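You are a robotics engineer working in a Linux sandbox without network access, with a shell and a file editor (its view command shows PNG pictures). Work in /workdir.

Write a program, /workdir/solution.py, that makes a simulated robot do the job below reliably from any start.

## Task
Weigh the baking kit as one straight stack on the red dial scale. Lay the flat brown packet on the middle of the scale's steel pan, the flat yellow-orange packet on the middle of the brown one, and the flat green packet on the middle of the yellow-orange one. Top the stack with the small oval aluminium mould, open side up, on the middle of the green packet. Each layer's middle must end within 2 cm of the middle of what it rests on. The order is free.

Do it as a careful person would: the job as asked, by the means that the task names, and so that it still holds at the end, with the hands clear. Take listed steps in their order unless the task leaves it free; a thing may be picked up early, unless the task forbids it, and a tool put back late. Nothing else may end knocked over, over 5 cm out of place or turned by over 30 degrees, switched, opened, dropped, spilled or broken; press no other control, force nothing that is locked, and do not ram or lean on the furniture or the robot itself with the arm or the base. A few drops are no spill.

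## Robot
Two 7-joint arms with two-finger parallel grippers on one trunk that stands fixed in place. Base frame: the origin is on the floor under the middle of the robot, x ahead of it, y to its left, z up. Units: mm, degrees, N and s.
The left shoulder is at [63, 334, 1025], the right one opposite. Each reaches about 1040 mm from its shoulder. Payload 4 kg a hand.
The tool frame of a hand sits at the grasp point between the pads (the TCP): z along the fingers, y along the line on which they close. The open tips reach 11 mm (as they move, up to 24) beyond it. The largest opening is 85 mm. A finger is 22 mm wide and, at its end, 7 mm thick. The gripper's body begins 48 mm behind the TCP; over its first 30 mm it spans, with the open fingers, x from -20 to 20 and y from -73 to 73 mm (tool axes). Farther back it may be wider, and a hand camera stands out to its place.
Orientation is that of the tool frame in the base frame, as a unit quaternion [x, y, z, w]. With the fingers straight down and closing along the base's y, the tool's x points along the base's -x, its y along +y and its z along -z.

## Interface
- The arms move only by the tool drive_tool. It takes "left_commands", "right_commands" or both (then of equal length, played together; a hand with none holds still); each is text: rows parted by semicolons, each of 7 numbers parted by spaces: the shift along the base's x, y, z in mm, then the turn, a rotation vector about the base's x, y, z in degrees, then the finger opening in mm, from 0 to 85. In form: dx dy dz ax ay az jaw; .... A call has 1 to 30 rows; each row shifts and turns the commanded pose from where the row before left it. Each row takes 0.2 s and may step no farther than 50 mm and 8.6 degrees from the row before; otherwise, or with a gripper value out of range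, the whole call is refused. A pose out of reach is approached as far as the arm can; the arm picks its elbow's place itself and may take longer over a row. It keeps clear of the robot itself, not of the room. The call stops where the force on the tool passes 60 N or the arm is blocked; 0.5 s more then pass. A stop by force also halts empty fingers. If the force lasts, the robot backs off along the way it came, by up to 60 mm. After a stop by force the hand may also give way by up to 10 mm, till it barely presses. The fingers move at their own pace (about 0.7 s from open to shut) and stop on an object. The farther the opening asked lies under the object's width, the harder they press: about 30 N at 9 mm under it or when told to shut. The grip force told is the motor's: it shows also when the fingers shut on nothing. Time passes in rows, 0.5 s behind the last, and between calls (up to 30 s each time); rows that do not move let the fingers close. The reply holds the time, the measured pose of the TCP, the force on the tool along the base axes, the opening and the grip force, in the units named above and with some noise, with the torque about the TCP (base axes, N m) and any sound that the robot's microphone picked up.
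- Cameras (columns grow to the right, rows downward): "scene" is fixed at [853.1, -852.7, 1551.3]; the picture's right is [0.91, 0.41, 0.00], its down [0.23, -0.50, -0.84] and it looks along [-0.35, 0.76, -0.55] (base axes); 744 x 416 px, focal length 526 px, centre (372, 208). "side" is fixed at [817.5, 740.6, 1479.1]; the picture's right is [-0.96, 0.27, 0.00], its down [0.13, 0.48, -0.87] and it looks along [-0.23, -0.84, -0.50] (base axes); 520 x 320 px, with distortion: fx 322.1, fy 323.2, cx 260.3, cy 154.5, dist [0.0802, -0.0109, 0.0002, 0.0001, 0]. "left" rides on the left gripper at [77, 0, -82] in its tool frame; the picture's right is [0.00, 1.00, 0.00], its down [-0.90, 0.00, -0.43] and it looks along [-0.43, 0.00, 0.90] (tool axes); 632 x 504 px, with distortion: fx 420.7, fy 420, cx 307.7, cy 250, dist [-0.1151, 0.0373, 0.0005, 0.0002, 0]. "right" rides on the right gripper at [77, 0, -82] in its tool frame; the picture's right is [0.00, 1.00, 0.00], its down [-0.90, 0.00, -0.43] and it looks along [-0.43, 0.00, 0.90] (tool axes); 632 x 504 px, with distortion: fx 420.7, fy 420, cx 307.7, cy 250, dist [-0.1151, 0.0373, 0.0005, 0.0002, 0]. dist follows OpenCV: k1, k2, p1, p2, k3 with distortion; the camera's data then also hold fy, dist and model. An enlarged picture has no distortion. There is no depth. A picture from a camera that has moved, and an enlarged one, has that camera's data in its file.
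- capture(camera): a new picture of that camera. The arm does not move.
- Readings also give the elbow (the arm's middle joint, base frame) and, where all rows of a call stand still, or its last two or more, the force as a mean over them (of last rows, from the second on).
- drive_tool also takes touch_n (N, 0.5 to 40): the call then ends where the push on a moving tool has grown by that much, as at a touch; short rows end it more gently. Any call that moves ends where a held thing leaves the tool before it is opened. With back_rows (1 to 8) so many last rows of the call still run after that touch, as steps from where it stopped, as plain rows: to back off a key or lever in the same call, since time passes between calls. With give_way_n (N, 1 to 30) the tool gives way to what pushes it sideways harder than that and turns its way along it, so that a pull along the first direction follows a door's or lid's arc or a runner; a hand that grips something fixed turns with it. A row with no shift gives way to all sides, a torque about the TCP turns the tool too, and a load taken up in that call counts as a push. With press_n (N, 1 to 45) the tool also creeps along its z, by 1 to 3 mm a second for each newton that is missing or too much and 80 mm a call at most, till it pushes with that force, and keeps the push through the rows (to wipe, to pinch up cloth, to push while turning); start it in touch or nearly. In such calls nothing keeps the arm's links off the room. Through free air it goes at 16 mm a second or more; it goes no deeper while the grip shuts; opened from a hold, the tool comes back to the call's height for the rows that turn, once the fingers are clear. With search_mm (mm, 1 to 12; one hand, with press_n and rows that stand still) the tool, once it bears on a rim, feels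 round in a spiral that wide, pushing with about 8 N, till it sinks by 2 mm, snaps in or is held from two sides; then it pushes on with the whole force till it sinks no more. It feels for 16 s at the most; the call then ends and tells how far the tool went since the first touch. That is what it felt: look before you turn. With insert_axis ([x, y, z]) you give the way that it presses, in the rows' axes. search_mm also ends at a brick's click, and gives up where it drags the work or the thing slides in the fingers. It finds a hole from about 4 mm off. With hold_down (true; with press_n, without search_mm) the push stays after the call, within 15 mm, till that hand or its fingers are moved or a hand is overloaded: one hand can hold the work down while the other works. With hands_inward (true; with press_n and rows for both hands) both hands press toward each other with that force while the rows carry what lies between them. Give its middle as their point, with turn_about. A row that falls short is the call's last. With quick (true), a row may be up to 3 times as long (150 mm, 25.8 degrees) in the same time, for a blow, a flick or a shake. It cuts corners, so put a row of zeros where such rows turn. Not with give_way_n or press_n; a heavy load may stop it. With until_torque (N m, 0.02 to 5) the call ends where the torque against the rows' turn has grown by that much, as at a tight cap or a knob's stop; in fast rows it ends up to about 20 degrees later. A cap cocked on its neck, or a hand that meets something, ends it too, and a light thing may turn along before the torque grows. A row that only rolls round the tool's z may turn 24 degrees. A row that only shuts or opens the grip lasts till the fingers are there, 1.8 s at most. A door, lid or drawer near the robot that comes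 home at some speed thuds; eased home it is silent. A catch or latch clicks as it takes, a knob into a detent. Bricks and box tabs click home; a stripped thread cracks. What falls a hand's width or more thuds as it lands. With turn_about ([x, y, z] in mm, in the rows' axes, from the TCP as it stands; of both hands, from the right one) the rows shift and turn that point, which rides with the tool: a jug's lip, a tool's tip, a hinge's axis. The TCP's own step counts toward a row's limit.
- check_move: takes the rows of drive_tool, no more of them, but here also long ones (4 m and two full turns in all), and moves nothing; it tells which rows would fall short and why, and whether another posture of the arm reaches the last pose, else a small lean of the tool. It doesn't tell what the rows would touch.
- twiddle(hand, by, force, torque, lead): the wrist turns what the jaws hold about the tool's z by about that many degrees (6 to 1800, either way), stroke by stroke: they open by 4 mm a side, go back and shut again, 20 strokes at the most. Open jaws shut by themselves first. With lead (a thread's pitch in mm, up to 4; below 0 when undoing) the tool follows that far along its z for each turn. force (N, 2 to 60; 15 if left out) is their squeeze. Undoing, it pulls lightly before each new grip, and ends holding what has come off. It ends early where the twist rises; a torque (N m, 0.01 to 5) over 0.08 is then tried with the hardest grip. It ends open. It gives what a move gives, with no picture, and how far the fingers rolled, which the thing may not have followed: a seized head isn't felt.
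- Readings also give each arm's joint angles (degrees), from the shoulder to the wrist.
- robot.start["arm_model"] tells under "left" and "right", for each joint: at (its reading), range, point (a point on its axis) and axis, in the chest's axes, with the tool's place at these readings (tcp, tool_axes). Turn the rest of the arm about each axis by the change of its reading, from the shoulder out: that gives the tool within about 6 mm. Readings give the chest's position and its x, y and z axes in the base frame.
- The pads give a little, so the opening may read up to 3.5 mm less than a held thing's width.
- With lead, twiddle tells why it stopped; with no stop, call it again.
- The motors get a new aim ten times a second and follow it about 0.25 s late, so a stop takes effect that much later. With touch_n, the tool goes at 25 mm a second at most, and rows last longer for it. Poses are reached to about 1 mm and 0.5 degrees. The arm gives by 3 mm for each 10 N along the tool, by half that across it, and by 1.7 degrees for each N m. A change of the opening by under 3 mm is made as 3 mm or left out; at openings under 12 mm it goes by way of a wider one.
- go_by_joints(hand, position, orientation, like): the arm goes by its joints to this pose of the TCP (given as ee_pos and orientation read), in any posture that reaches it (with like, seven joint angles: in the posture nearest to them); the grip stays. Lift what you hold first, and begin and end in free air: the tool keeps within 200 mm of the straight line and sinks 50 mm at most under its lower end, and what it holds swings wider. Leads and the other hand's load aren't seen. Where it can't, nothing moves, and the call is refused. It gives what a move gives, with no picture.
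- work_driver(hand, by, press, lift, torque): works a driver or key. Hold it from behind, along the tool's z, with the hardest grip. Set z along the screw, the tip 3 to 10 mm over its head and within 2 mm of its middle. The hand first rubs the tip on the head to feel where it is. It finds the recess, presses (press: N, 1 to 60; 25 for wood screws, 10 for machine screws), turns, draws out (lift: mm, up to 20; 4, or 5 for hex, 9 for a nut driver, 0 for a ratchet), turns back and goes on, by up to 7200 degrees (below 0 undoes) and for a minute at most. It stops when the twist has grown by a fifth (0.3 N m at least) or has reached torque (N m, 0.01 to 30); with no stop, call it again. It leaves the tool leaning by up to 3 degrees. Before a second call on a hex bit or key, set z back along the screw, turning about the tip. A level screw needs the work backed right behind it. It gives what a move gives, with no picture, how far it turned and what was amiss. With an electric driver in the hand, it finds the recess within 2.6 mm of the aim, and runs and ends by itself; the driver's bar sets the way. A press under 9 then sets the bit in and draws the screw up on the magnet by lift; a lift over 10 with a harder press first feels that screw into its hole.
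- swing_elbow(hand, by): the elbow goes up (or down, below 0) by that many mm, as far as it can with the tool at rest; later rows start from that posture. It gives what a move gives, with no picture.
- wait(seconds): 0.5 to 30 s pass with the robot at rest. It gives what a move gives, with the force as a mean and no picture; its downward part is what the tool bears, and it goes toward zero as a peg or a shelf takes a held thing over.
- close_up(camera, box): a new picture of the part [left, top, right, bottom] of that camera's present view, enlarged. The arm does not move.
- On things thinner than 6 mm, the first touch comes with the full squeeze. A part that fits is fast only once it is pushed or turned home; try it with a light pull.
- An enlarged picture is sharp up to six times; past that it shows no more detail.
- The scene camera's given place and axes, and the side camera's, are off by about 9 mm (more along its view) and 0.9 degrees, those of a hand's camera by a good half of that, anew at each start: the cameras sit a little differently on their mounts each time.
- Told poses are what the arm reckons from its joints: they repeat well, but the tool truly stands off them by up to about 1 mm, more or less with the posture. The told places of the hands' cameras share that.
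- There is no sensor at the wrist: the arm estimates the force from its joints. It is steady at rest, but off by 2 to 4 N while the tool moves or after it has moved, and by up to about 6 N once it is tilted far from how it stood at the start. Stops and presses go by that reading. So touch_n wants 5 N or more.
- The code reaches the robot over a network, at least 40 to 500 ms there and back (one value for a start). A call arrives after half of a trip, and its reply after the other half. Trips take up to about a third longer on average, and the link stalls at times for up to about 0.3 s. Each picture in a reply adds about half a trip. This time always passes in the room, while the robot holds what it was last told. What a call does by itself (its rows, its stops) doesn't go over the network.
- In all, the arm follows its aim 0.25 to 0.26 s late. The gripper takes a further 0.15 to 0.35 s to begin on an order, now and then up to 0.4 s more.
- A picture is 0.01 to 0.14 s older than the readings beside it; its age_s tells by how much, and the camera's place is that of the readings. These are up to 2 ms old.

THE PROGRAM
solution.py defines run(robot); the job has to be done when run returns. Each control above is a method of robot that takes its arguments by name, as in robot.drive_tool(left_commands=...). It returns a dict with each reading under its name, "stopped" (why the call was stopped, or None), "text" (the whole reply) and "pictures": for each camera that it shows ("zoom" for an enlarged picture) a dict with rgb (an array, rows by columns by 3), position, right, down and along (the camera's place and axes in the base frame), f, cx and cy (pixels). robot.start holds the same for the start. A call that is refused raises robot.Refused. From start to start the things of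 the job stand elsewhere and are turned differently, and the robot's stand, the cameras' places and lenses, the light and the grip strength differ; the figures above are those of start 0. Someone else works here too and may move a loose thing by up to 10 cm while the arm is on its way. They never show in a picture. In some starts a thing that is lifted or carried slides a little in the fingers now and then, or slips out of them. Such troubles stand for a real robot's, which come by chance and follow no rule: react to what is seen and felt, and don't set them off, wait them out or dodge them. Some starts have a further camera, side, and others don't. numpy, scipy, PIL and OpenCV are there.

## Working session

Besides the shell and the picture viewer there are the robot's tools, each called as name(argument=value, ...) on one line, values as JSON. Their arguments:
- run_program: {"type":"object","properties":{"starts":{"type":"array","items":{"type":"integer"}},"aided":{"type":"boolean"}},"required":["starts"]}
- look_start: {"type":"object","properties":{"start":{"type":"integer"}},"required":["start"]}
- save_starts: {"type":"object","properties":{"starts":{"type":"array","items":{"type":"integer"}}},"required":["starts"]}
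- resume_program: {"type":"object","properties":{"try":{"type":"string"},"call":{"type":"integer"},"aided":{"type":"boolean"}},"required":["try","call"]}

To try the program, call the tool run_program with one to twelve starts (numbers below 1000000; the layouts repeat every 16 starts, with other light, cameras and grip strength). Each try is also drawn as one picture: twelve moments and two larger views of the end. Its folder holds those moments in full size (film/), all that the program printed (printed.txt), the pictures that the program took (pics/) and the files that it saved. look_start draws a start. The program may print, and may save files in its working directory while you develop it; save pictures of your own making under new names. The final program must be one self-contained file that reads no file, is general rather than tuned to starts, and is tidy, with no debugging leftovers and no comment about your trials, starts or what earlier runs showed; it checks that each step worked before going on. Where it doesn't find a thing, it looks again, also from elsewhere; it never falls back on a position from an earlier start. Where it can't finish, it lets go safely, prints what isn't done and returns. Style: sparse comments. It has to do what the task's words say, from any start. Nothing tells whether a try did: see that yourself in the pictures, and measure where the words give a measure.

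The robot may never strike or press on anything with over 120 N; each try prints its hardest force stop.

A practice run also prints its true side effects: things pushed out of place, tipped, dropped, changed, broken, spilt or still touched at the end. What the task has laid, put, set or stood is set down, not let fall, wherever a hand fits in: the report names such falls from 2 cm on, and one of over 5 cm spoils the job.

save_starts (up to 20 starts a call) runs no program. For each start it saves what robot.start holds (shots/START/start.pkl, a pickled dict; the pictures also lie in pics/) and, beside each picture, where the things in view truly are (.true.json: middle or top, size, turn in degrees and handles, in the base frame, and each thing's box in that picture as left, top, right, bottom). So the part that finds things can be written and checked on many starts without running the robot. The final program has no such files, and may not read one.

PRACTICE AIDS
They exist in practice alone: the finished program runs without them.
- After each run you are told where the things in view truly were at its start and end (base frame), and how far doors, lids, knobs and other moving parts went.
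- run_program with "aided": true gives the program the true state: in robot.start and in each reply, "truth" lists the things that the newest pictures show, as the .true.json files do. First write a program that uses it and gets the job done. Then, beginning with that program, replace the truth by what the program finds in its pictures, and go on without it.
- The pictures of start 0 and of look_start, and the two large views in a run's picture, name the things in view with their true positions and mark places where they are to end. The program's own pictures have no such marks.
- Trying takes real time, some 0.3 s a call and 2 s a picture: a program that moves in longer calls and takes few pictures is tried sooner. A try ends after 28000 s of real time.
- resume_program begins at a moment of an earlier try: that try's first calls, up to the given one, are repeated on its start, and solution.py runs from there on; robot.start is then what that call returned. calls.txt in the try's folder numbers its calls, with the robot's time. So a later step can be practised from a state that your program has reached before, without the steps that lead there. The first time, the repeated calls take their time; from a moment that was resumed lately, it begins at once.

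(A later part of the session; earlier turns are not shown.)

```bash
cd /workdir && cat src/e_job.py
```

```text
# ---------------------------------------------------------------- the arms

class Arms:
    """Moves, grips and pictures of the two hands."""

    def __init__(self, robot):
        self.robot, self.state = robot, robot.start
        self.jaw = dict.fromkeys(HANDS, 85.0)
        self.corrections = dict.fromkeys(HANDS, ())

    def pose(self, hand):
        return pose_of(self.state[hand + '_ee_pos'], Rotation.from_quat(self.state[hand + '_orientation']).as_matrix())

    def width(self, hand):
        return self.state[hand + '_width']

    def wound(self, hand):
        joints = self.state[hand + '_joint angles']
        return joints[1] < -20 or max(map(abs, joints)) > 155

    def look(self, hand):
        picture = self.robot.capture(camera=hand)['pictures'][hand]
        return View(picture, hand, self.width(hand), *self.corrections[hand])

    def commands(self, hand, rows):
        return {hand + '_commands': '; '.join(' '.join(f'{v:.3f}' for v in (*row, self.jaw[hand])) for row in rows)}

    def drive(self, hand, poses, pace, **options):
        """Go through poses in straight lines; return why the arm stopped, if it did."""
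        rows = []
        for start, end in itertools.pairwise([self.pose(hand), *poses]):
            path = between(start, end, pace)
            axes = Rotation.from_matrix(axes_of(path))
            turns = (axes[1:] * axes[:-1].inv()).as_rotvec(degrees=True)
            rows += [*np.c_[np.diff(path[:, :3], axis=0), turns], np.zeros(6)]
        for first in range(0, len(rows) - 1, 30):
            commands = self.commands(hand, rows[:-1][first:first + 30])
            if pace > 20 and 'fall short' in self.robot.check_move(**commands)['text']:
                return 'out of reach'
            self.state = self.robot.drive_tool(**commands, **options)
            if self.state['stopped']:
                return self.state['stopped']
        return None

    def move(self, hand, poses, pace):
        for way in (poses, poses[-1:]):
            stopped = self.drive(hand, way, pace)
            miss = abs(self.pose(hand) - poses[-1]).max()
            if stopped or miss > 15:
                break
            if miss < 4:
                return
        raise Trouble(f'the {hand} hand did not get there: {stopped or "it fell short"}')

    def swing(self, hand, pose):
        """Go to a pose by the joints, in the arm's usual posture; tell whether there was a way."""
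        quaternion = Rotation.from_matrix(axes_of(pose)).as_quat()
        try:
            self.state = self.robot.go_by_joints(hand=hand, position=pose[:3].tolist(), orientation=quaternion.tolist(),
                                                 like=READY_JOINTS)
        except self.robot.Refused:
            return False
        return True

    def set_jaw(self, hand, opening):
        self.jaw[hand] = opening
        self.state = self.robot.drive_tool(**self.commands(hand, np.zeros((1, 6))))

    def open_to(self, hand, opening):
        if abs(self.width(hand) - opening) > 3:
            self.set_jaw(hand, opening)

    def feel(self, hand, pose, below):
        """Go to pose, and some way below it, until a touch; return how far short of pose that came, or None."""
        way, last = (self.pose(hand) - pose)[:3], np.inf
        for _ in range(4):
            if not self.drive(hand, [raised(pose, -below)], 3, touch_n=5.5):
                return None
            short = (self.pose(hand) - pose)[:3] @ way / np.linalg.norm(way)
            if short < 3 or last - short < 2:
                break
            last = short
        return short


# ---------------------------------------------------------------- the job

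PARK = (600, 470, 1240, 0, 22)
OVERVIEWS = [(470, 500, 1270, -35, 45), (560, 330, 1280, 0, 50), (540, 60, 1240, 40, 55), (640, 150, 1270, -30, 25)]
# Stances for a look at a point: how far before it, how far above it, and the tilt.
STEEP = [(60, 190, 32), (60, 300, 32)]
SLANTING = [(220, 200, 50), (170, 210, 42), (200, 330, 45), (130, 170, 45)]
IN_FINGERS = np.array([15, 3, 6, 3, 12, 5.0])
WIDE = 74.0
CARRY = 26.0


def for_hand(hand, pose):
    return np.r_[pose, 0.0] * (1, SIDE[hand], 1, SIDE[hand], 1, 1)


def around(thing, distance):
    return [(v - distance, v + distance) for v in thing.pos[:2]]


class Job:
    def __init__(self, robot):
        self.arms, self.scene = Arms(robot), Scene(robot.start['chest position'])
        self.things = self.scene.things
        self.hand, self.held, self.grip = HANDS[0], None, None
        self.doubtful = set()

    # -- getting about

    def load(self):
        return [self.held.name] if self.held else []

    def balls(self):
        hand = hand_balls(max(self.arms.jaw[self.hand], self.arms.width(self.hand)))
        return np.vstack([hand, load_balls(self.held)]) if self.held else hand

    def travel(self, hand, *poses):
        """Go to the first pose by a clear way, and straight on through the others."""
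        if hand != self.hand:
            self.park()
            self.hand = hand
        start, path = self.arms.pose(hand), list(poses)
        if abs(poses[-1] - start).max() < 2:
            return
        if self.scene.ground:
            path[:1] = self.scene.route(hand, start, poses[0], self.balls(), self.load())
        self.arms.move(hand, path, 26 if self.held else 40)

    def park(self):
        self.unwind()
        self.travel(self.hand, for_hand(self.hand, PARK))

    def unwind(self):
        """If the arm has drifted toward the end of a joint, raise it and swing it back to its usual posture."""
        hand, park = self.hand, for_hand(self.hand, PARK)
        if not self.arms.wound(hand):
            return
        high = park.copy()
        high[1] = np.clip(self.arms.pose(hand)[1], -abs(park[1]), abs(park[1]))
        for pose in (high, raised(self.arms.pose(hand), 120), park):
            with contextlib.suppress(Trouble):
                self.travel(hand, pose)
            if self.arms.pose(hand)[2] > park[2] - 50:
                if any(self.arms.swing(hand, goal) for goal in (high, park, for_hand(hand, OVERVIEWS[0]))):
                    return

    def lookouts(self, hand, point):
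        """Poses from which the hand's camera sees a point from above, and aslant from different sides."""
        toward = point - self.scene.shoulder[hand]
        bearing, obstacles = math.degrees(math.atan2(toward[1], toward[0])), self.scene.obstacles()
        poses = []
        for turns, stances in (((0, 25, -25), STEEP + SLANTING), ((65, 45, 25), SLANTING), ((-65, -45, -25), SLANTING),
                               ((0, 12, -12), SLANTING)):
            options = np.array([np.r_[point - back * direction(bearing + turn) + (0, 0, up), bearing + turn, tilt, 0]
                                for turn in turns for back, up, tilt in stances])
            usable = (self.scene.strain(hand, options) < 15) & (obstacles.clearance(options, hand_balls(85)) > 40)
            poses += [pose for pose in options[usable] if all(math.dist(pose, other) > 60 for other in poses)][:1]
        return poses

    def look_round(self, hand, poses):
        """Views from as many of these poses as the arm gets to."""
        views = []
        for pose in poses:
            try:
                views.append(self.look_from(hand, pose))
            except Trouble:
                self.withdraw()
                self.unwind()
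        return views

    def look_from(self, hand, pose, opening=85.0):
        self.arms.jaw[hand] = min(opening, self.arms.jaw[hand])
        self.travel(hand, pose)
        self.arms.open_to(hand, opening)
        return self.arms.look(hand)

    # -- finding things

    def note(self, thing):
        """Keep a sighting, set level on the counter, in the basket or on the stack if that is where it rests."""
        scale, name = self.things.get('scale'), thing.name
        height = min(self.scene.floors(thing), key=lambda z: abs(z - thing.pos[2]))
        if name not in LAYERS or (thing.pos[2] < height + 8 and thing.lean < 6):
            thing = flat(name, (*thing.pos[:2], height), thing.yaw, thing.score)
        else:
            thing = replace(thing, pos=thing.pos + (0, 0, max(self.scene.level - thing.lowest, 0)))
        if name == 'scale' and scale and scale.away(thing) > 8:
            turn = spin('z', wrap(thing.yaw - scale.yaw, 180))
            for layer in [self.things[layer] for layer in LAYERS if self.scene.on_pan(layer)]:
                layer.pos, layer.axes = thing.pos + turn @ (layer.pos - scale.pos), turn @ layer.axes
                self.doubtful.add(layer.name)
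        self.things[name] = thing
        self.doubtful.discard(name)

    def candidates(self, name, views, box):
        """Things of this shape that stand level on the counter or in the basket."""
        level, count = self.scene.level, 4 if name in PACKETS else 1
        if name not in LAYERS:
            return sightings(name, views, level, box, lying(1))
        found = sightings(name, views, level + (12 if name == MOULD else 4), box, lying(10, 3), count)
        return [thing for thing in found if thing.pos[2] > level - 9]

    def relocate(self, name, view):
        """Measure a thing anew in one view; tell whether it is there. Only on the counter is it sought farther off."""
        known, was_seated = self.things[name], self.scene.seated(name)
        near = fit(known, [view], lying(2, 2) if name in LAYERS else lying(1), 8)
        found = [near] if near.score > SHAPES[name].needed and name_by_colour(near, view) == name else []
        if name == 'scale' or self.scene.on_pan(name):
            found = [thing for thing in found if thing.away(known) < 8]
        elif not found or near.score < 0.9:
            found += [thing for thing in self.candidates(name, [view], around(known, 170)) if thing.name == name]
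        if found:
            self.note(max(found, key=lambda thing: thing.score))
        if not found or (was_seated and not self.scene.seated(name)):
            self.doubtful.add(name)
        return name not in self.doubtful

    def inspect(self, hand, name, pose, opening):
        """Look at a thing from just above a pose at it, so that the fingers hide little; tell whether it is there."""
        obstacles = self.scene.obstacles()
        for up, back, jaw in ((0, 0, WIDE), (0, 40, WIDE), (0, 80, opening), (45, 0, WIDE), (55, 110, opening),
                              (0, 0, opening)):
            above = shifted(backed(pose, HOVER + up), -back * direction(pose[3]))[None]
            if np.isfinite(self.scene.strain(hand, above)) and obstacles.clearance(above, hand_balls(jaw)) > 8:
                break
        return self.relocate(name, self.look_from(hand, above[0], jaw))

    def overview(self):
        views = []
        for hand in sorted(HANDS, key=lambda hand: hand != self.hand):
            if self.scene.ground:
                self.park()
            self.hand = hand
            self.arms.swing(hand, for_hand(hand, OVERVIEWS[0]))
            views += self.look_round(hand, [for_hand(hand, pose) for pose in OVERVIEWS])
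            self.park()
        return views

    def first_survey(self):
        """Look over the counter with both hands, and learn from the views how their cameras sit."""
        start = self.arms.robot.start['pictures']
        self.arms.swing('left', for_hand('left', OVERVIEWS[0]))
        views, points = self.overview(), []
        views += [View(start[hand], hand) for hand in HANDS if hand in start]
        for hand in HANDS:
            own = [view for view in views if view.hand == hand]
            error, seen = calibrate(own)
            points.append(seen)
            self.arms.corrections[hand] = error, white_balance(own)
            for view in own:
                view.correct(*self.arms.corrections[hand])
        level = counter_height(np.vstack(points))
        scales = sightings('scale', views, level, WORK_AREA, lying(12)) if level else []
        if not scales:
            raise Trouble('the scale is not to be seen')
        packets = sightings(PACKETS[0], views, level, WORK_AREA, lying(12), 3)
        self.scene.level = float(np.median([level] + [thing.pos[2] for thing in scales + packets]))
        self.note(scales[0])
        self.take_stock(views, packets)

    def take_stock(self, views, packets):
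        for thing in self.candidates('basket', views, WORK_AREA):
            self.note(thing)
        for thing in packets[::-1] + self.candidates(MOULD, views, self.scene.area())[:1]:
            self.note(thing)
        on_counter = [packet for packet in packets if packet.pos[2] < self.scene.level + 7]
        self.scene.ground = Ground(views, self.scene.level, on_counter)

    def look_closely(self, point):
        """Views of a point from several sides; the other hand helps if the first gets to few of them."""
        views = []
        for hand in sorted(HANDS, key=lambda hand: (len(self.lookouts(hand, point)) < 3, hand != self.hand)):
            if len(views) < 3:
                views += self.look_round(hand, self.lookouts(hand, point))
        return views

    def guesses(self, name, views):
        """Where a thing may be by these views, the likeliest first; a score over 1 is a find."""
        scene, scale = self.scene, self.things['scale']
        if len(views) < 2:
            return []
        if name == 'scale':
            return [replace(thing, score=2) for thing in self.candidates(name, views, WORK_AREA)]
        found = hunt(name, views, around(scale, 100), scene.level + PAN_FLOOR, scale)
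        found += hunt(name, [view.without(scale) for view in views], scene.area(), scene.level, scale)
        return sorted(found, key=lambda thing: -thing.score)

    def find_again(self, name):
        """Look for a thing near where it was, then where the views hint at it, and all over the counter."""
        scale, known = self.things['scale'], self.things.get(name)
        corners = [scale.pos + offset for offset in ((-190, 0, 0), (0, 0, PAN_RIM), (-20, 220, 0), (-20, -220, 0))]
        hints, visited = [known.world(SHAPES[name].loop.mean(0))] if known else [], []
        for attempt in range(7):
            if attempt == (2 if known else 0):
                hints = [thing.middle for thing in self.guesses(name, self.overview())]
            point = next((p for p in hints + corners if all(math.dist(p, other) > 90 for other in visited)), None)
            if point is None:
                break
            visited.append(point)
            found = self.guesses(name, self.look_closely(point))
            if found and found[0].score > 1 and (found[0].lean < 6 or math.dist(found[0].middle, point) < 150):
                return self.note(found[0])
            hints = [thing.middle for thing in found[:1] if thing.score > 0.7] + hints
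        raise Lost(f'the {name} is not to be seen')

    # -- handling

    def holds(self):
        return 2.5 < self.arms.width(self.hand) - self.arms.jaw[self.hand] < 15

    def check_hold(self):
        """See how the thing lies in the fingers now; return the view with that thing masked."""
        view, pose = self.arms.look(self.hand), self.arms.pose(self.hand)
        expected = in_room(self.held, pose)
        guesses = [replace(expected, pos=expected.world((slide, 0, 0)), axes=expected.axes @ spin('y', pitch))
                   for slide, pitch in itertools.product((0, -12, 12), (0, -14, 14))]
        thing = max((fit(guess, [view], IN_FINGERS, 7) for guess in guesses), key=lambda t: round(t.score, 1))
        if not self.holds() or thing.score < 0.5:
            raise Trouble(f'the {thing.name} is not in the fingers as it was')
        self.held = in_tool(thing, pose)
        return view.without(thing)

    def grasp(self, move):
        hand, scene, thing, grip = move.hand, self.scene, move.thing, move.grip
        pose, lengthwise = placed(grip, thing), thing.lean > LEVEL_ENOUGH
        on_counter = thing.name in PACKETS and thing.lean < 1 and thing.pos[2] < scene.level + 3
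        self.arms.move(hand, [backed(pose, 35, lengthwise)], 12)
        if on_counter:
            spare = tip_corner(grip['width'], pose[4])[1] - tip_corner(grip['opening'], pose[4])[1] + 1.2
            short = self.arms.feel(hand, raised(pose, -spare), 15)
        else:
            short = self.arms.feel(hand, pose, 0)
        if short is not None:
            if short > 6:
                scene.failed.append(pose)
                raise Trouble(f'something is in the way at the {thing.name}')
            pose = backed(pose, short + (0 if on_counter else 2), lengthwise)
            self.arms.move(hand, [pose], 5)
            if on_counter:
                scene.set_level(thing.pos[2] + short)
                thing = replace(thing, pos=thing.pos + (0, 0, short))
        self.arms.set_jaw(hand, 0 if grip['width'] == WALL else grip['width'] - 6)
        if not self.holds():
            self.arms.set_jaw(hand, grip['opening'])
            self.arms.move(hand, [backed(pose, HOVER, lengthwise)], 10)
            raise Trouble(f'the fingers missed the {thing.name}')
        self.held, self.grip = in_tool(thing, pose), grip
        self.arms.move(hand, [raised(pose, HOVER)], 10)

    def laying_pose(self):
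        """The pose that lays the held thing on its seat, as level as the arm can."""
        name, ways = self.held.name, layings(self.held, self.grip)
        ways = ways[ways['cost'] < 130]
        costs, turns = self.scene.stack_costs(self.hand, ways, name)
        if not np.isfinite(costs).any():
            raise Trouble(f'the {name} cannot reach the stack as it is held')
        best = np.argmin(costs + ways['cost'])
        return placed(ways[best], self.scene.seat(name).spun(turns[best]))

    def let_go(self, lengthwise=False):
        """Ease off the push, so that nothing springs back against the opening fingers, and leave the thing."""
        pose = raised(self.arms.pose(self.hand), 3.5)
        self.arms.drive(self.hand, [pose], 5)
        thing, self.held = in_room(self.held, pose), None
        self.note(flat(thing.name, (*thing.middle[:2], thing.lowest), thing.yaw))
        self.doubtful.add(thing.name)
        self.arms.set_jaw(self.hand, self.grip['opening'])
        self.arms.move(self.hand, [backed(pose, HOVER, lengthwise)], 10)

    def stack(self):
        """Carry the held thing to the scale, look at what it is to rest on, and lay it there."""
        hand, name, scene = self.hand, self.held.name, self.scene
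        pose = self.laying_pose()
        ahead, past_the_load = direction(pose[3]), 1.6 * (scene.seat(name).pos - pose[:3]) * (1, 1, 0)
        self.travel(hand, shifted(pose, past_the_load - 145 * ahead + (0, 0, 80)))
        view = self.check_hold()
        under = LAYERS[:LAYERS.index(name)]
        if not all(self.relocate(other, view) for other in ('scale', *under[-1:])) or not all(map(scene.seated, under)):
            raise Trouble('the stack is not as it was left')
        over = raised(self.laying_pose(), CARRY + (PAN_RIM - PAN_FLOOR) * (name == LAYERS[0]))
        self.travel(hand, shifted(over, -120 * ahead), over)
        for _ in range(3):
            self.check_hold()
            pose = self.laying_pose()
            if abs(raised(pose, 14) - self.arms.pose(hand)).max() < 3:
                break
            self.arms.move(hand, [raised(pose, 14)], 8)
        if self.arms.feel(hand, pose, 22) is None or not self.holds():
            raise Trouble(f'the {name} did not come to rest')
        self.let_go()
        for view in self.look_round(hand, self.lookouts(hand, self.things[name].middle)[:1]):
            self.relocate('scale', view)
            self.relocate(name, view)

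    def put_aside(self, *wished):
        """Set the held thing down by feel, as upright as can be, on a wished place or else on a free one nearby."""
        hand, scene, ways = self.hand, self.scene, layings(self.held, self.grip)
        places = itertools.chain(wished, scene.free_places(self.held.name, [self.arms.pose(hand)]))
        best, pose = np.inf, None
        for count, place in enumerate(itertools.islice(places, 300)):
            if best < ways['cost'].min() + 30 + 2 * count:
                break
            for goal in (place, place.spun(180)):
                costs = scene.costs(hand, ways, goal, (), True) + ways['cost']
                if costs.min() < best:
                    best, way, pose = costs.min(), ways[costs.argmin()], placed(ways[costs.argmin()], goal)
        if pose is None:
            raise Trouble(f'there is no place for the {self.held.name}')
        self.travel(hand, raised(pose, HOVER))
        self.arms.feel(hand, pose, 22)
        self.let_go(way['cost'] > 4 * LEVEL_ENOUGH)
        if way['cost'] < 4 * LEVEL_ENOUGH:
            self.inspect(hand, place.name, pose, self.grip['opening'])

    def drag(self, move):
        hand, thing, pose = move.hand, move.thing, placed(move.grip, move.thing)
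        self.arms.move(hand, [raised(pose, 20)], 12)
        short = self.arms.feel(hand, pose, 15)
        if short is None or not -10 < short < 7:
            self.scene.failed.append(pose)
            raise Trouble(f'the fingers did not land on the {thing.name}')
        end = shifted(self.arms.pose(hand), (move.goal.pos - thing.pos) * (1, 1, 0))
        self.arms.drive(hand, [self.arms.pose(hand), end], 8, press_n=7, insert_axis=[0, 0, -1])
        end = self.arms.pose(hand)
        self.things[thing.name] = replace(thing, pos=thing.pos + np.r_[(end - pose)[:2], 0])
        self.arms.move(hand, [raised(end, HOVER)], 12)
        self.inspect(hand, thing.name, end, DRAG_OPENING)

    def approach(self, move):
        """Bring the hand over a thing; tell whether the thing still lies as the move supposes."""
        before, opening = move.thing, move.grip['opening']
        pose = placed(move.grip, before)
        if before.lean < 30:
            if not self.inspect(move.hand, before.name, pose, opening):
                return False
            move.thing = self.things[before.name].ends_like(before)
            if math.dist(move.thing.pos, before.pos) > 8 or abs(move.thing.axes - before.axes).max() > 0.1:
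                return False
        self.doubtful.add(before.name)
        self.arms.open_to(move.hand, opening)
        self.travel(move.hand, backed(pose, HOVER, before.lean > LEVEL_ENOUGH))
        return True

    def advance(self, name, to_stack):
        """Bring a thing one move nearer to where it belongs; what stands on edge may topple meanwhile."""
        self.doubtful.update([name], (other for other in LAYERS if self.things[other].lean > 30))
        move = self.scene.plan(name, to_stack)
        try:
            if not self.approach(move):
                return
        except Trouble:
            self.scene.failed.append(placed(move.grip, move.thing))
            raise
        if move.kind == 'drag':
            return self.drag(move)
        self.grasp(move)
        if move.kind == 'right':
            return self.put_aside()
        self.check_hold()
        return self.stack() if move.kind == 'stack' else self.put_aside(move.goal)

    def withdraw(self):
        """After trouble: note a thing that has left the fingers, and get the hand into free air."""
        pose, scene = self.arms.pose(self.hand), self.scene
        if self.held:
            self.arms.set_jaw(self.hand, self.arms.jaw[self.hand])
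        if self.held and not self.holds():
            thing, self.held = in_room(self.held, pose), None
            over_pan = thing.away(self.things['scale']) < PAN_HALF[0] and thing.pos[2] > scene.level + PAN_FLOOR - 20
            self.things[thing.name] = flat(thing.name, (*thing.pos[:2], scene.level + PAN_FLOOR * over_pan), thing.yaw)
            self.doubtful.add(thing.name)
            self.arms.set_jaw(self.hand, self.grip['opening'])
        if scene.ground and scene.obstacles(self.load()).clearance(pose[None], self.balls()) < 15:
            self.arms.drive(self.hand, [raised(pose, HOVER)], 10)

    def step(self):
        """Do the next thing that is needed; tell whether the job is done."""
        if not self.scene.ground:
            return self.first_survey()
        if self.held:
            return self.put_aside()
        self.unwind()
        todo = self.scene.missing_layers()
        unsure = [name for name in ('scale', *LAYERS) if name in self.doubtful or name not in self.things]
        if unsure:
            return self.find_again(unsure[0])
        if not todo:
            return True
        in_the_way = [name for name in todo[1:] if self.scene.on_pan(name)]
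        if in_the_way:
            return self.advance(max(in_the_way, key=lambda name: self.things[name].pos[2]), False)
        return self.advance(todo[0], True)

    def work(self):
        """Step on until the job is done, or until trouble keeps coming; tell whether it is done."""
        troubles, in_a_row = (Trouble, self.arms.robot.Refused), 0
        for _ in range(60):
            try:
                if self.step():
                    return True
                in_a_row = 0
            except Lost as lost:
                print(f'Giving up: {lost}')
                break
            except troubles as trouble:
                print(f'Trouble: {trouble}')
                in_a_row += 1
                with contextlib.suppress(*troubles):
                    self.withdraw()
                if in_a_row > 5:
                    break
        return False

    def finish(self):
        """Set down whatever is still held, and take the hands away."""
        with contextlib.suppress(Trouble, self.arms.robot.Refused):
            if self.held:
                pose = self.arms.pose(self.hand)
                self.arms.feel(self.hand, raised(pose, self.scene.level - pose[2]), 0)
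                self.let_go()
            self.park()


def run(robot):
    job = Job(robot)
    try:
        done = job.work()
    finally:
        job.finish()
    if done:
        print('Done: the packets and the mould are stacked on the scale.')
    else:
        print('Not done. Not seen in place on the scale: ' + ', '.join(job.scene.missing_layers() or LAYERS))
```

```bash
cd /workdir && cat src/c_see.py
```

```text
# ---------------------------------------------------------------- finding things

@dataclass(frozen=True)
class Shape:
    """How a thing looks, and how it is searched for."""
    loop: np.ndarray  # outline in its own axes
    colour: tuple  # the two colour channels within the outline
    channels: tuple  # how much brightness and those two count at its edge
    grain: float  # search step
    needed: float  # least share of the outline that has to be confirmed
    slack: float = 1.2  # how far an edge may lie from the outline to confirm it
    darkest: float = 3.1  # least brightness within the outline


def packet_outline():
    loop = rounded_box(45.2, 29.2, 5, 64)
    loop[:, 1] *= 0.97 + 0.03 * (loop[:, 0] / 45) ** 2
    return lifted(loop, PACKET_HEIGHT / 2)


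PACKET_LOOP = packet_outline()
SHAPES = {
    **{name: Shape(PACKET_LOOP, colour, (0.5, 1.5, 1.5), 2.2, 0.8)
       for name, colour in zip(PACKETS, ((0.46, 0.36), (0.44, 0.78), (-0.39, 0.56)))},
    MOULD: Shape(lifted(ellipse(*MOULD_RIM, 72), MOULD_HEIGHT), (0.07, 0.08), (1.5, 1.0, 1.0), 2.5, 0.8),
    'scale': Shape(lifted(rounded_box(*PAN_HALF, 30, 120), PAN_RIM), (0.15, 0.1), (1.5, 0.7, 0.7), 4.0, 0.66, 2, 3.95),
    'basket': Shape(lifted(ellipse(*BASKET_HALF, 120), BASKET_RIM), (0.89, 0.51), (0.0, 1.5, 0.5), 8.0, 0.4),
}
MOULD_FLOOR = lifted(ellipse(50.5, 34.7, 60), 7.6)
MOULD_FOOT = lifted(ellipse(*MOULD_BASE, 60), 1.0)
APART = 50.0
ANY_WAY = np.array([10, 10, 10, 12, 12, 12.0])
# Blur in pixels, guesses kept, tries for each, and their step in mm.
HUNT_STAGES = ((9, 700, 6, 9), (6, 300, 10, 6), (3.5, 80, 25, 3.5), (2, 20, 50, 2))


def loops_of(name):
    return [SHAPES[name].loop] + [MOULD_FLOOR, MOULD_FOOT] * (name == MOULD)


def normals_of(loop):
    along = (np.roll(loop, -1, -2) - np.roll(loop, 1, -2))[..., :2]
    return along[..., ::-1] * (1, -1) / np.maximum(np.linalg.norm(along, axis=-1, keepdims=True), 1e-9)


def search(name, view, level, box, count=3):
    """The best places for a thing's outline in one view, if it stands flat at this level."""
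    shape = SHAPES[name]
    loop, grain = shape.loop, shape.grain
    radius = int(np.linalg.norm(loop[:, :2], axis=1).max() / grain) + 2
    xs, ys = (np.arange(lo - radius * grain, hi + radius * grain, grain / 2) for lo, hi in box)
    grid = np.stack(np.broadcast_arrays(xs[None], ys[:, None], level + loop[0, 2]), -1)
    pixels = view.project(grid)
    seen = view.shows(pixels[::2, ::2]).astype(np.float32)
    if seen.sum() < radius ** 2:
        return []
    rows, columns = (np.flatnonzero(seen.any(axis)) for axis in (1, 0))
    crop = tuple(slice(max(k[0] - radius // 2, 0), k[-1] + radius // 2) for k in (rows, columns))
    top = cv2.pyrDown(sample(view.tone, pixels))[crop] * np.float32(shape.channels)
    seen, grid = seen[crop], grid[::2, ::2][crop]
    gx, gy = (cv2.Sobel(top, cv2.CV_32F, *order) / 8 for order in ((1, 0), (0, 1)))
    xx, yy, xy = (cv2.GaussianBlur((a * b).sum(2), (0, 0), 0.7) for a, b in ((gx, gx), (gy, gy), (gx, gy)))
    fields = [f * seen / (xx + yy + 0.04 ** 2) for f in (xx - yy, 2 * xy)] + [seen]
    best, best_yaw = np.zeros_like(seen), np.zeros_like(seen)
    for yaw in np.arange(-90, 90, 7.5):
        outline = loop @ spin('z', yaw).T
        nx, ny = normals_of(outline).T
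        u, v = (np.round(outline[:, :2] / grain).astype(int) + radius).T
        sums = []
        for field, weight in zip(fields, (nx * nx - ny * ny, 2 * nx * ny, 1.0)):
            kernel = np.zeros((2 * radius + 1,) * 2, np.float32)
            np.add.at(kernel, (v, u), weight / len(loop))
            sums.append(cv2.filter2D(field, -1, kernel, borderType=cv2.BORDER_CONSTANT))
        score = (sums[0] + sums[1]) / np.maximum(0.7 * sums[2] + 0.3, 0.75)
        best_yaw[score > best] = yaw
        best = np.maximum(best, score)
    found = []
    for _ in range(count):
        v, u = np.unravel_index(best.argmax(), best.shape)
        if best[v, u] < 0.35:
            break
        found.append(flat(name, (*grid[v, u, :2], level), float(best_yaw[v, u]), float(best[v, u])))
        cv2.circle(best, (int(u), int(v)), radius // 3, 0, -1)
    return found


def in_sight(name, loop, eye):
    """Which points of a loop show as an outline to an eye that is given in the thing's own axes."""
    toward = eye[..., None, :] - loop
    toward /= np.linalg.norm(toward, axis=-1, keepdims=True)
    rise = toward[..., 2]
    if name != MOULD:
        return abs(rise) > 0.3
    if loop[0, 2] == MOULD_FLOOR[0, 2]:
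        at_rim = loop + toward * ((MOULD_HEIGHT - loop[:, 2]) / np.maximum(rise, 0.01))[..., None]
        return np.linalg.norm(at_rim[..., :2] / MOULD_RIM, axis=-1) < 0.9
    wall_faces = (toward * lifted(normals_of(loop), -0.28)).sum(-1) > 0.15
    return wall_faces | (rise * np.sign(loop[0, 2] - MOULD_HEIGHT / 2) > 0.1)


def edges_near(thing, view, points, reach):
    """For points of a loop: where the picture has an edge within reach (mm) across it."""
    pixels = view.project(thing.world(points))
    normals = normals_of(pixels)
    per_mm = view.focal[0] / np.linalg.norm(thing.world(points[0] * (0, 0, 1)) - view.pos)
    span = max(reach * per_mm, 2.5)
    steps = np.arange(-math.ceil(span) - 1, math.ceil(span) + 1.1, 0.5)
    along = normals[:, ::-1] * (1, -1)
    lines = pixels[:, None] + steps[None, :, None] * normals[:, None]
    profile = sum(sample(view.soft, lines + k * along[:, None]) for k in (-1.5, 0, 1.5))
    profile = opponent(profile / profile.mean((1, 2), keepdims=True)) * SHAPES[thing.name].channels
    strength = np.linalg.norm(profile[:, 2:] - profile[:, :-2], axis=2)
    steps = steps[1:-1]
    peak = np.zeros_like(strength, bool)
    peak[:, 1:-1] = (strength[:, 1:-1] >= strength[:, 2:]) & (strength[:, 1:-1] > strength[:, :-2])
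    pick = (peak * np.sqrt(strength) * np.exp(-0.5 * (steps / span) ** 2)).argmax(1)
    shown = view.shows(pixels) & in_sight(thing.name, points, (view.pos - thing.pos) @ thing.axes)
    good = shown & (pick > 0) & (strength[np.arange(len(pick)), pick] > 0.035)
    close = good & (abs(steps[pick]) <= max(1.1, SHAPES[thing.name].slack * per_mm))
    return points[good], (pixels + steps[pick, None] * normals)[good], normals[good], close.mean(), shown.mean()


def support(thing, view):
    """The share of the outline in sight that a view confirms, less if little is in sight."""
    *_, close, shown = edges_near(thing, view, SHAPES[thing.name].loop, 3)
    return close / max(shown, 0.3) * min(1, 0.5 + shown)


def lying(rise, lean=0.0):
    """How unsure the place of a lying thing is: shifts along its own axes, then turns about them."""
    return np.array([30, 30, rise, lean, lean, 20.0])


def fit(thing, views, spread, reach=6.0):
    """Settle a thing's outline on the edges that lie within reach (mm)."""
    def moved(x):
        shift, turn = np.split(x * spread, 2)
        return replace(thing, pos=thing.world(shift), axes=thing.axes @ turned(turn))

    x, loops = np.zeros(6), loops_of(thing.name)
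    for span in (reach, reach, 0.6 * reach, 3, 2):
        edges = [(view, *edges_near(moved(x), view, loop, span)[:3]) for view in views for loop in loops]

        def misses(x):
            now = moved(x)
            return np.concatenate([((view.project(now.world(points)) - pixels) * normals).sum(1)
                                   for view, points, pixels, normals in edges])

        for _ in range(3):
            miss = misses(x)
            if len(miss) < 12:
                return replace(thing, score=0.0)
            weight = 0.4 / np.sqrt(1 + (miss / max(1.0, 1.5 * np.median(abs(miss)))) ** 2)
            slope = np.column_stack([(misses(x + step) - miss) / 0.01 for step in 0.01 * np.eye(6)]) * weight[:, None]
            x = x - np.linalg.solve(slope.T @ slope + np.eye(6), slope.T @ (miss * weight) + x)
    return replace(moved(x), score=max(support(moved(x), view) for view in views))


def name_by_colour(thing, view):
    """Which thing of this shape has the colour that is seen within its outline, if any."""
    loop = SHAPES[thing.name].loop
    pixels = view.project(thing.world(np.vstack([loop * (k, k, 1) for k in (0.65, 0.75, 0.85)])))
    pixels = pixels[view.shows(pixels)]
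    if len(pixels) < 20:
        return None
    colours = opponent(np.log(sample(view.soft, pixels[None])[0] - GLOW + 4))
    light, *colour = np.median(colours, 0)
    even = np.mean(np.linalg.norm(colours[:, 1:] - colour, axis=1) < 0.25)
    miss, name = min((math.dist(colour, shape.colour), name) for name, shape in SHAPES.items() if shape.loop is loop)
    return name if miss < 0.3 and even > 0.45 and SHAPES[name].darkest < light < 5.4 else None


def sightings(name, views, level, box, spread, count=1):
    """Up to count distinct things of this shape, best first, each confirmed by two views if there are two."""
    shape, found = SHAPES[name], []
    guesses = [(guess, view) for view in views for guess in search(name, view, level, box, count + 2)]
    for guess, view in sorted(guesses, key=lambda pair: -pair[0].score)[:10 * count]:
        if any(guess.away(other) < (APART if other.score > 0.95 else 8) for _, other in found):
            continue
        thing = fit(guess, [view], spread, 2 * shape.grain + 2)
        thing.name = name_by_colour(thing, view)
        if thing.score < shape.needed or not thing.name:
            continue
        tries = [(fit(thing, [other], lying(1), 8), other) for other in views]
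        agreeing = [other for near, other in tries if near.score > 0.8 * shape.needed and near.away(thing) < 14
                    and name_by_colour(near, other) == thing.name]
        if len(agreeing) >= min(2, len(views)):
            thing = fit(thing, agreeing, spread)
            if thing.score > shape.needed:
                found.append((thing.score ** 3 * (2 + math.log(len(agreeing))), thing))
    found = [thing for _, thing in sorted(found, key=lambda pair: -pair[0])]
    return [thing for i, thing in enumerate(found) if all(thing.away(other) > APART for other in found[:i])][:count]


class Clues:
    """Where a view has a thing's colour, and how the edges next to that colour run."""

    def __init__(self, name, view):
        self.name, self.view = name, view
        light, *colour = np.moveaxis(opponent(np.log(view.soft - GLOW + 4)), -1, 0)
        miss = np.hypot(*(seen - own for seen, own in zip(colour, SHAPES[name].colour)))
        darkest, width = (3.6, 0.3) if name == MOULD else (2.7, 0.2)
        self.like = np.exp(-(miss / width) ** 2) * np.clip((light - darkest) / 0.4, 0, 1) * (light < 5.4)
        tone = view.tone * np.float32(SHAPES[name].channels)
        gx, gy = (cv2.Sobel(tone, cv2.CV_32F, *order) / 8 for order in ((1, 0), (0, 1)))
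        xx, yy, xy = ((a * b).sum(2) for a, b in ((gx, gx), (gy, gy), (gx, gy)))
        beside = 0.3 + 0.7 * np.sqrt(cv2.dilate(cv2.GaussianBlur(self.like, (0, 0), 1.5), np.ones((11, 11), np.uint8)))
        self.edges = np.dstack([xx - yy, 2 * xy]) * (beside / (xx + yy + 0.03 ** 2))[..., None]

    def colour_at(self, points):
        pixels = self.view.project(points)
        u, v = np.clip(np.round(pixels).astype(int), 0, np.array(self.like.shape[::-1]) - 1).T
        seen = self.view.shows(pixels)
        return seen * cv2.GaussianBlur(self.like, (0, 0), 12)[v, u], seen

    def rate(self, pos, axes, blur):
        """For many places of the thing: how well they match, and what share of the thing is then in the picture."""
        view, name = self.view, self.name
        edges = cv2.GaussianBlur(self.edges, (0, 0), blur) * (1 + (blur / 2) ** 2) ** 0.35
        offset, axes = (pos - view.pos) @ view.axes, axes.transpose(0, 2, 1) @ view.axes
        eye = -(axes @ offset[..., None])[..., 0]
        match, count = 0, 0
        for loop in (loop[::3] for loop in loops_of(name)):
            pixels = view.pixels(offset[:, None] + loop @ axes)
            nx, ny = np.moveaxis(normals_of(pixels), -1, 0)
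            field, seen = sample(edges, pixels), in_sight(name, loop, eye)
            count += seen.sum(1)
            aligned = field[..., 0] * (nx * nx - ny * ny) + field[..., 1] * 2 * nx * ny
            match += (seen * view.shows(pixels) * aligned).sum(1)
        body = np.vstack([loop[::6] * (k, k, 1) for loop in loops_of(name)[::2] for k in (0.5, 0.85)])
        pixels = view.pixels(offset[:, None] + body @ axes)
        seen = view.shows(pixels)
        area = 0.6 if name == MOULD else 0.2 + abs(eye[:, 2]) / np.linalg.norm(eye, axis=1)
        return match / np.maximum(count, 12) + area * (seen * (sample(self.like, pixels) - 0.25)).mean(1), seen.mean(1)


def agreement(thing, views):
    """The share of a thing's outlines in sight that the views confirm, less if few of them show the main one."""
    shares = np.array([[edges_near(thing, view, loop, 3)[3:] for loop in loops_of(thing.name)] for view in views])
    close, shown = 2 * shares[:, 0].sum(0) + shares.sum((0, 1))
    enough = 1.8 if thing.name == MOULD else 1.2
    return close / max(shown, 1e-3) * min(1, np.minimum(shares[:, 0, 1], 0.7).sum() / enough)


def hunt(name, views, box, floor, scale):
    """Guesses at a thing that lies any way up on or near a floor, by random search; a score over 1 is a find."""
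    random, clues, hull = np.random.default_rng(0), [Clues(name, view) for view in views], hull_of(name)
    centre = hull.mean(0)

    def in_scale(middle):
        local = (middle - scale.pos) @ scale.axes
        return (abs(local - (0, 0, SCALE_HALF[2])) < np.add(SCALE_HALF, (centre[2] - 6, centre[2] - 6, 0))).all(1)

    def rate(middle, axes, blur):
        match, shown = np.sum([clue.rate(middle - axes @ centre, axes, blur) for clue in clues], 0)
        gap = middle[:, 2] - floor + (axes[:, 2] @ (hull - centre).T).min(1)
        return match / np.maximum(shown + 0.5, 2.2) - np.maximum(abs(gap - 18) - 24, 0) / 60 - in_scale(middle)

    spans = (np.arange(*span, 8.0) for span in (*box, (floor + 4, floor + 80)))
    middles = np.stack(np.meshgrid(*spans), -1).reshape(-1, 3)
    like, shown = np.sum([clue.colour_at(middles) for clue in clues], 0)
    chance = (like / (shown + 0.5)) ** 3 * (shown >= 2) * ~in_scale(middles)
    if chance.max() < 0.01:
        return []
    middle = middles[random.choice(len(middles), 24000, p=chance / chance.sum())]
    axes = Rotation.from_quat(random.normal(size=(len(middle), 4))).as_matrix()
    for blur, kept, tries, step in HUNT_STAGES:
        score = rate(middle, axes, blur)
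        order = np.argsort(-score)
        normal = axes[:, :, 2] * (1 if name == MOULD else np.sign(axes[:, 2:, 2]))
        cells = np.round(np.c_[middle / 16, normal / 0.35])[order]
        best = order[np.sort(np.unique(cells, axis=0, return_index=True)[1])[:kept]]
        middle, axes, score = middle[best], axes[best], score[best]
        for _ in range(5):
            shift = step * random.normal(size=(tries * len(best), 6)) * random.uniform(0.3, 1, (tries * len(best), 1))
            moved = np.tile(middle, (tries, 1)) + shift[:, :3]
            spun = np.tile(axes, (tries, 1, 1)) @ turned(1.8 * shift[:, 3:])
            scores = rate(moved, spun, blur).reshape(tries, -1)
            better = scores.max(0) > score
            pick = (scores.argmax(0) * len(best) + np.arange(len(best)))[better]
            middle[better], axes[better], score[better] = moved[pick], spun[pick], scores.max(0)[better]
    if name in PACKETS:
        axes[axes[:, 2, 2] < 0] *= (1, -1, -1)
    found = [fit(Thing(name, middle[k] - axes[k] @ centre, axes[k]), views, ANY_WAY, 4) for k in np.argsort(-score)[:5]]
    scores = rate(np.array([thing.middle for thing in found]), np.array([thing.axes for thing in found]), 1.5)
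    return [replace(thing, score=(score / 2 + agreement(thing, views)) / (1.1 if name == MOULD else 0.95))
            for thing, score in zip(found, scores)
            if name == MOULD or any(name_by_colour(thing, view) == name for view in views)]


class Ground:
    """Where the counter is bare, from how dark and colourless it looks."""
    STEP, ORIGIN, SIZE = 8.0, np.array([250.0, -900.0]), (110, 226)

    def __init__(self, views, level, packets):
        cells = np.stack(np.indices(self.SIZE), -1) * self.STEP + self.ORIGIN
        shown, dark = np.zeros(self.SIZE), np.zeros(self.SIZE)
        for view in views:
            pixels = view.project(np.dstack([cells, np.full(self.SIZE, level)]))
            light, redness, greenness = np.moveaxis(sample(cv2.GaussianBlur(view.tone, (0, 0), 3), pixels), -1, 0)
            seen = view.shows(pixels)
            shown += seen
            dark += seen & (light < math.log(125)) & (redness < 0.3) & (greenness - redness < 0.2)
        for packet in packets:
            local = (cells - packet.pos[:2]) @ packet.axes[:2, :2]
            under = (abs(local) < (56, 40)).all(-1)
            dark[under] = shown[under] = 1
        bare = cv2.medianBlur(np.uint8((dark > 0.65 * shown) & (dark > 0)), 3)
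        self.room = cv2.distanceTransform(np.pad(bare, 1), cv2.DIST_L2, 5)[1:-1, 1:-1] * self.STEP
        self.passable = cv2.medianBlur(np.uint8(dark > 0), 3) > 0
        self.spots = cells[::4, ::4][self.room[::4, ::4] > 70]
        self.front = cells[self.room > 50][:, 0].min() - 50

    def at(self, grid, points):
        index = np.round((np.asarray(points)[..., :2] - self.ORIGIN) / self.STEP).astype(int)
        index = np.clip(index, 0, np.array(self.SIZE) - 1)
        return grid[index[..., 0], index[..., 1]]
```

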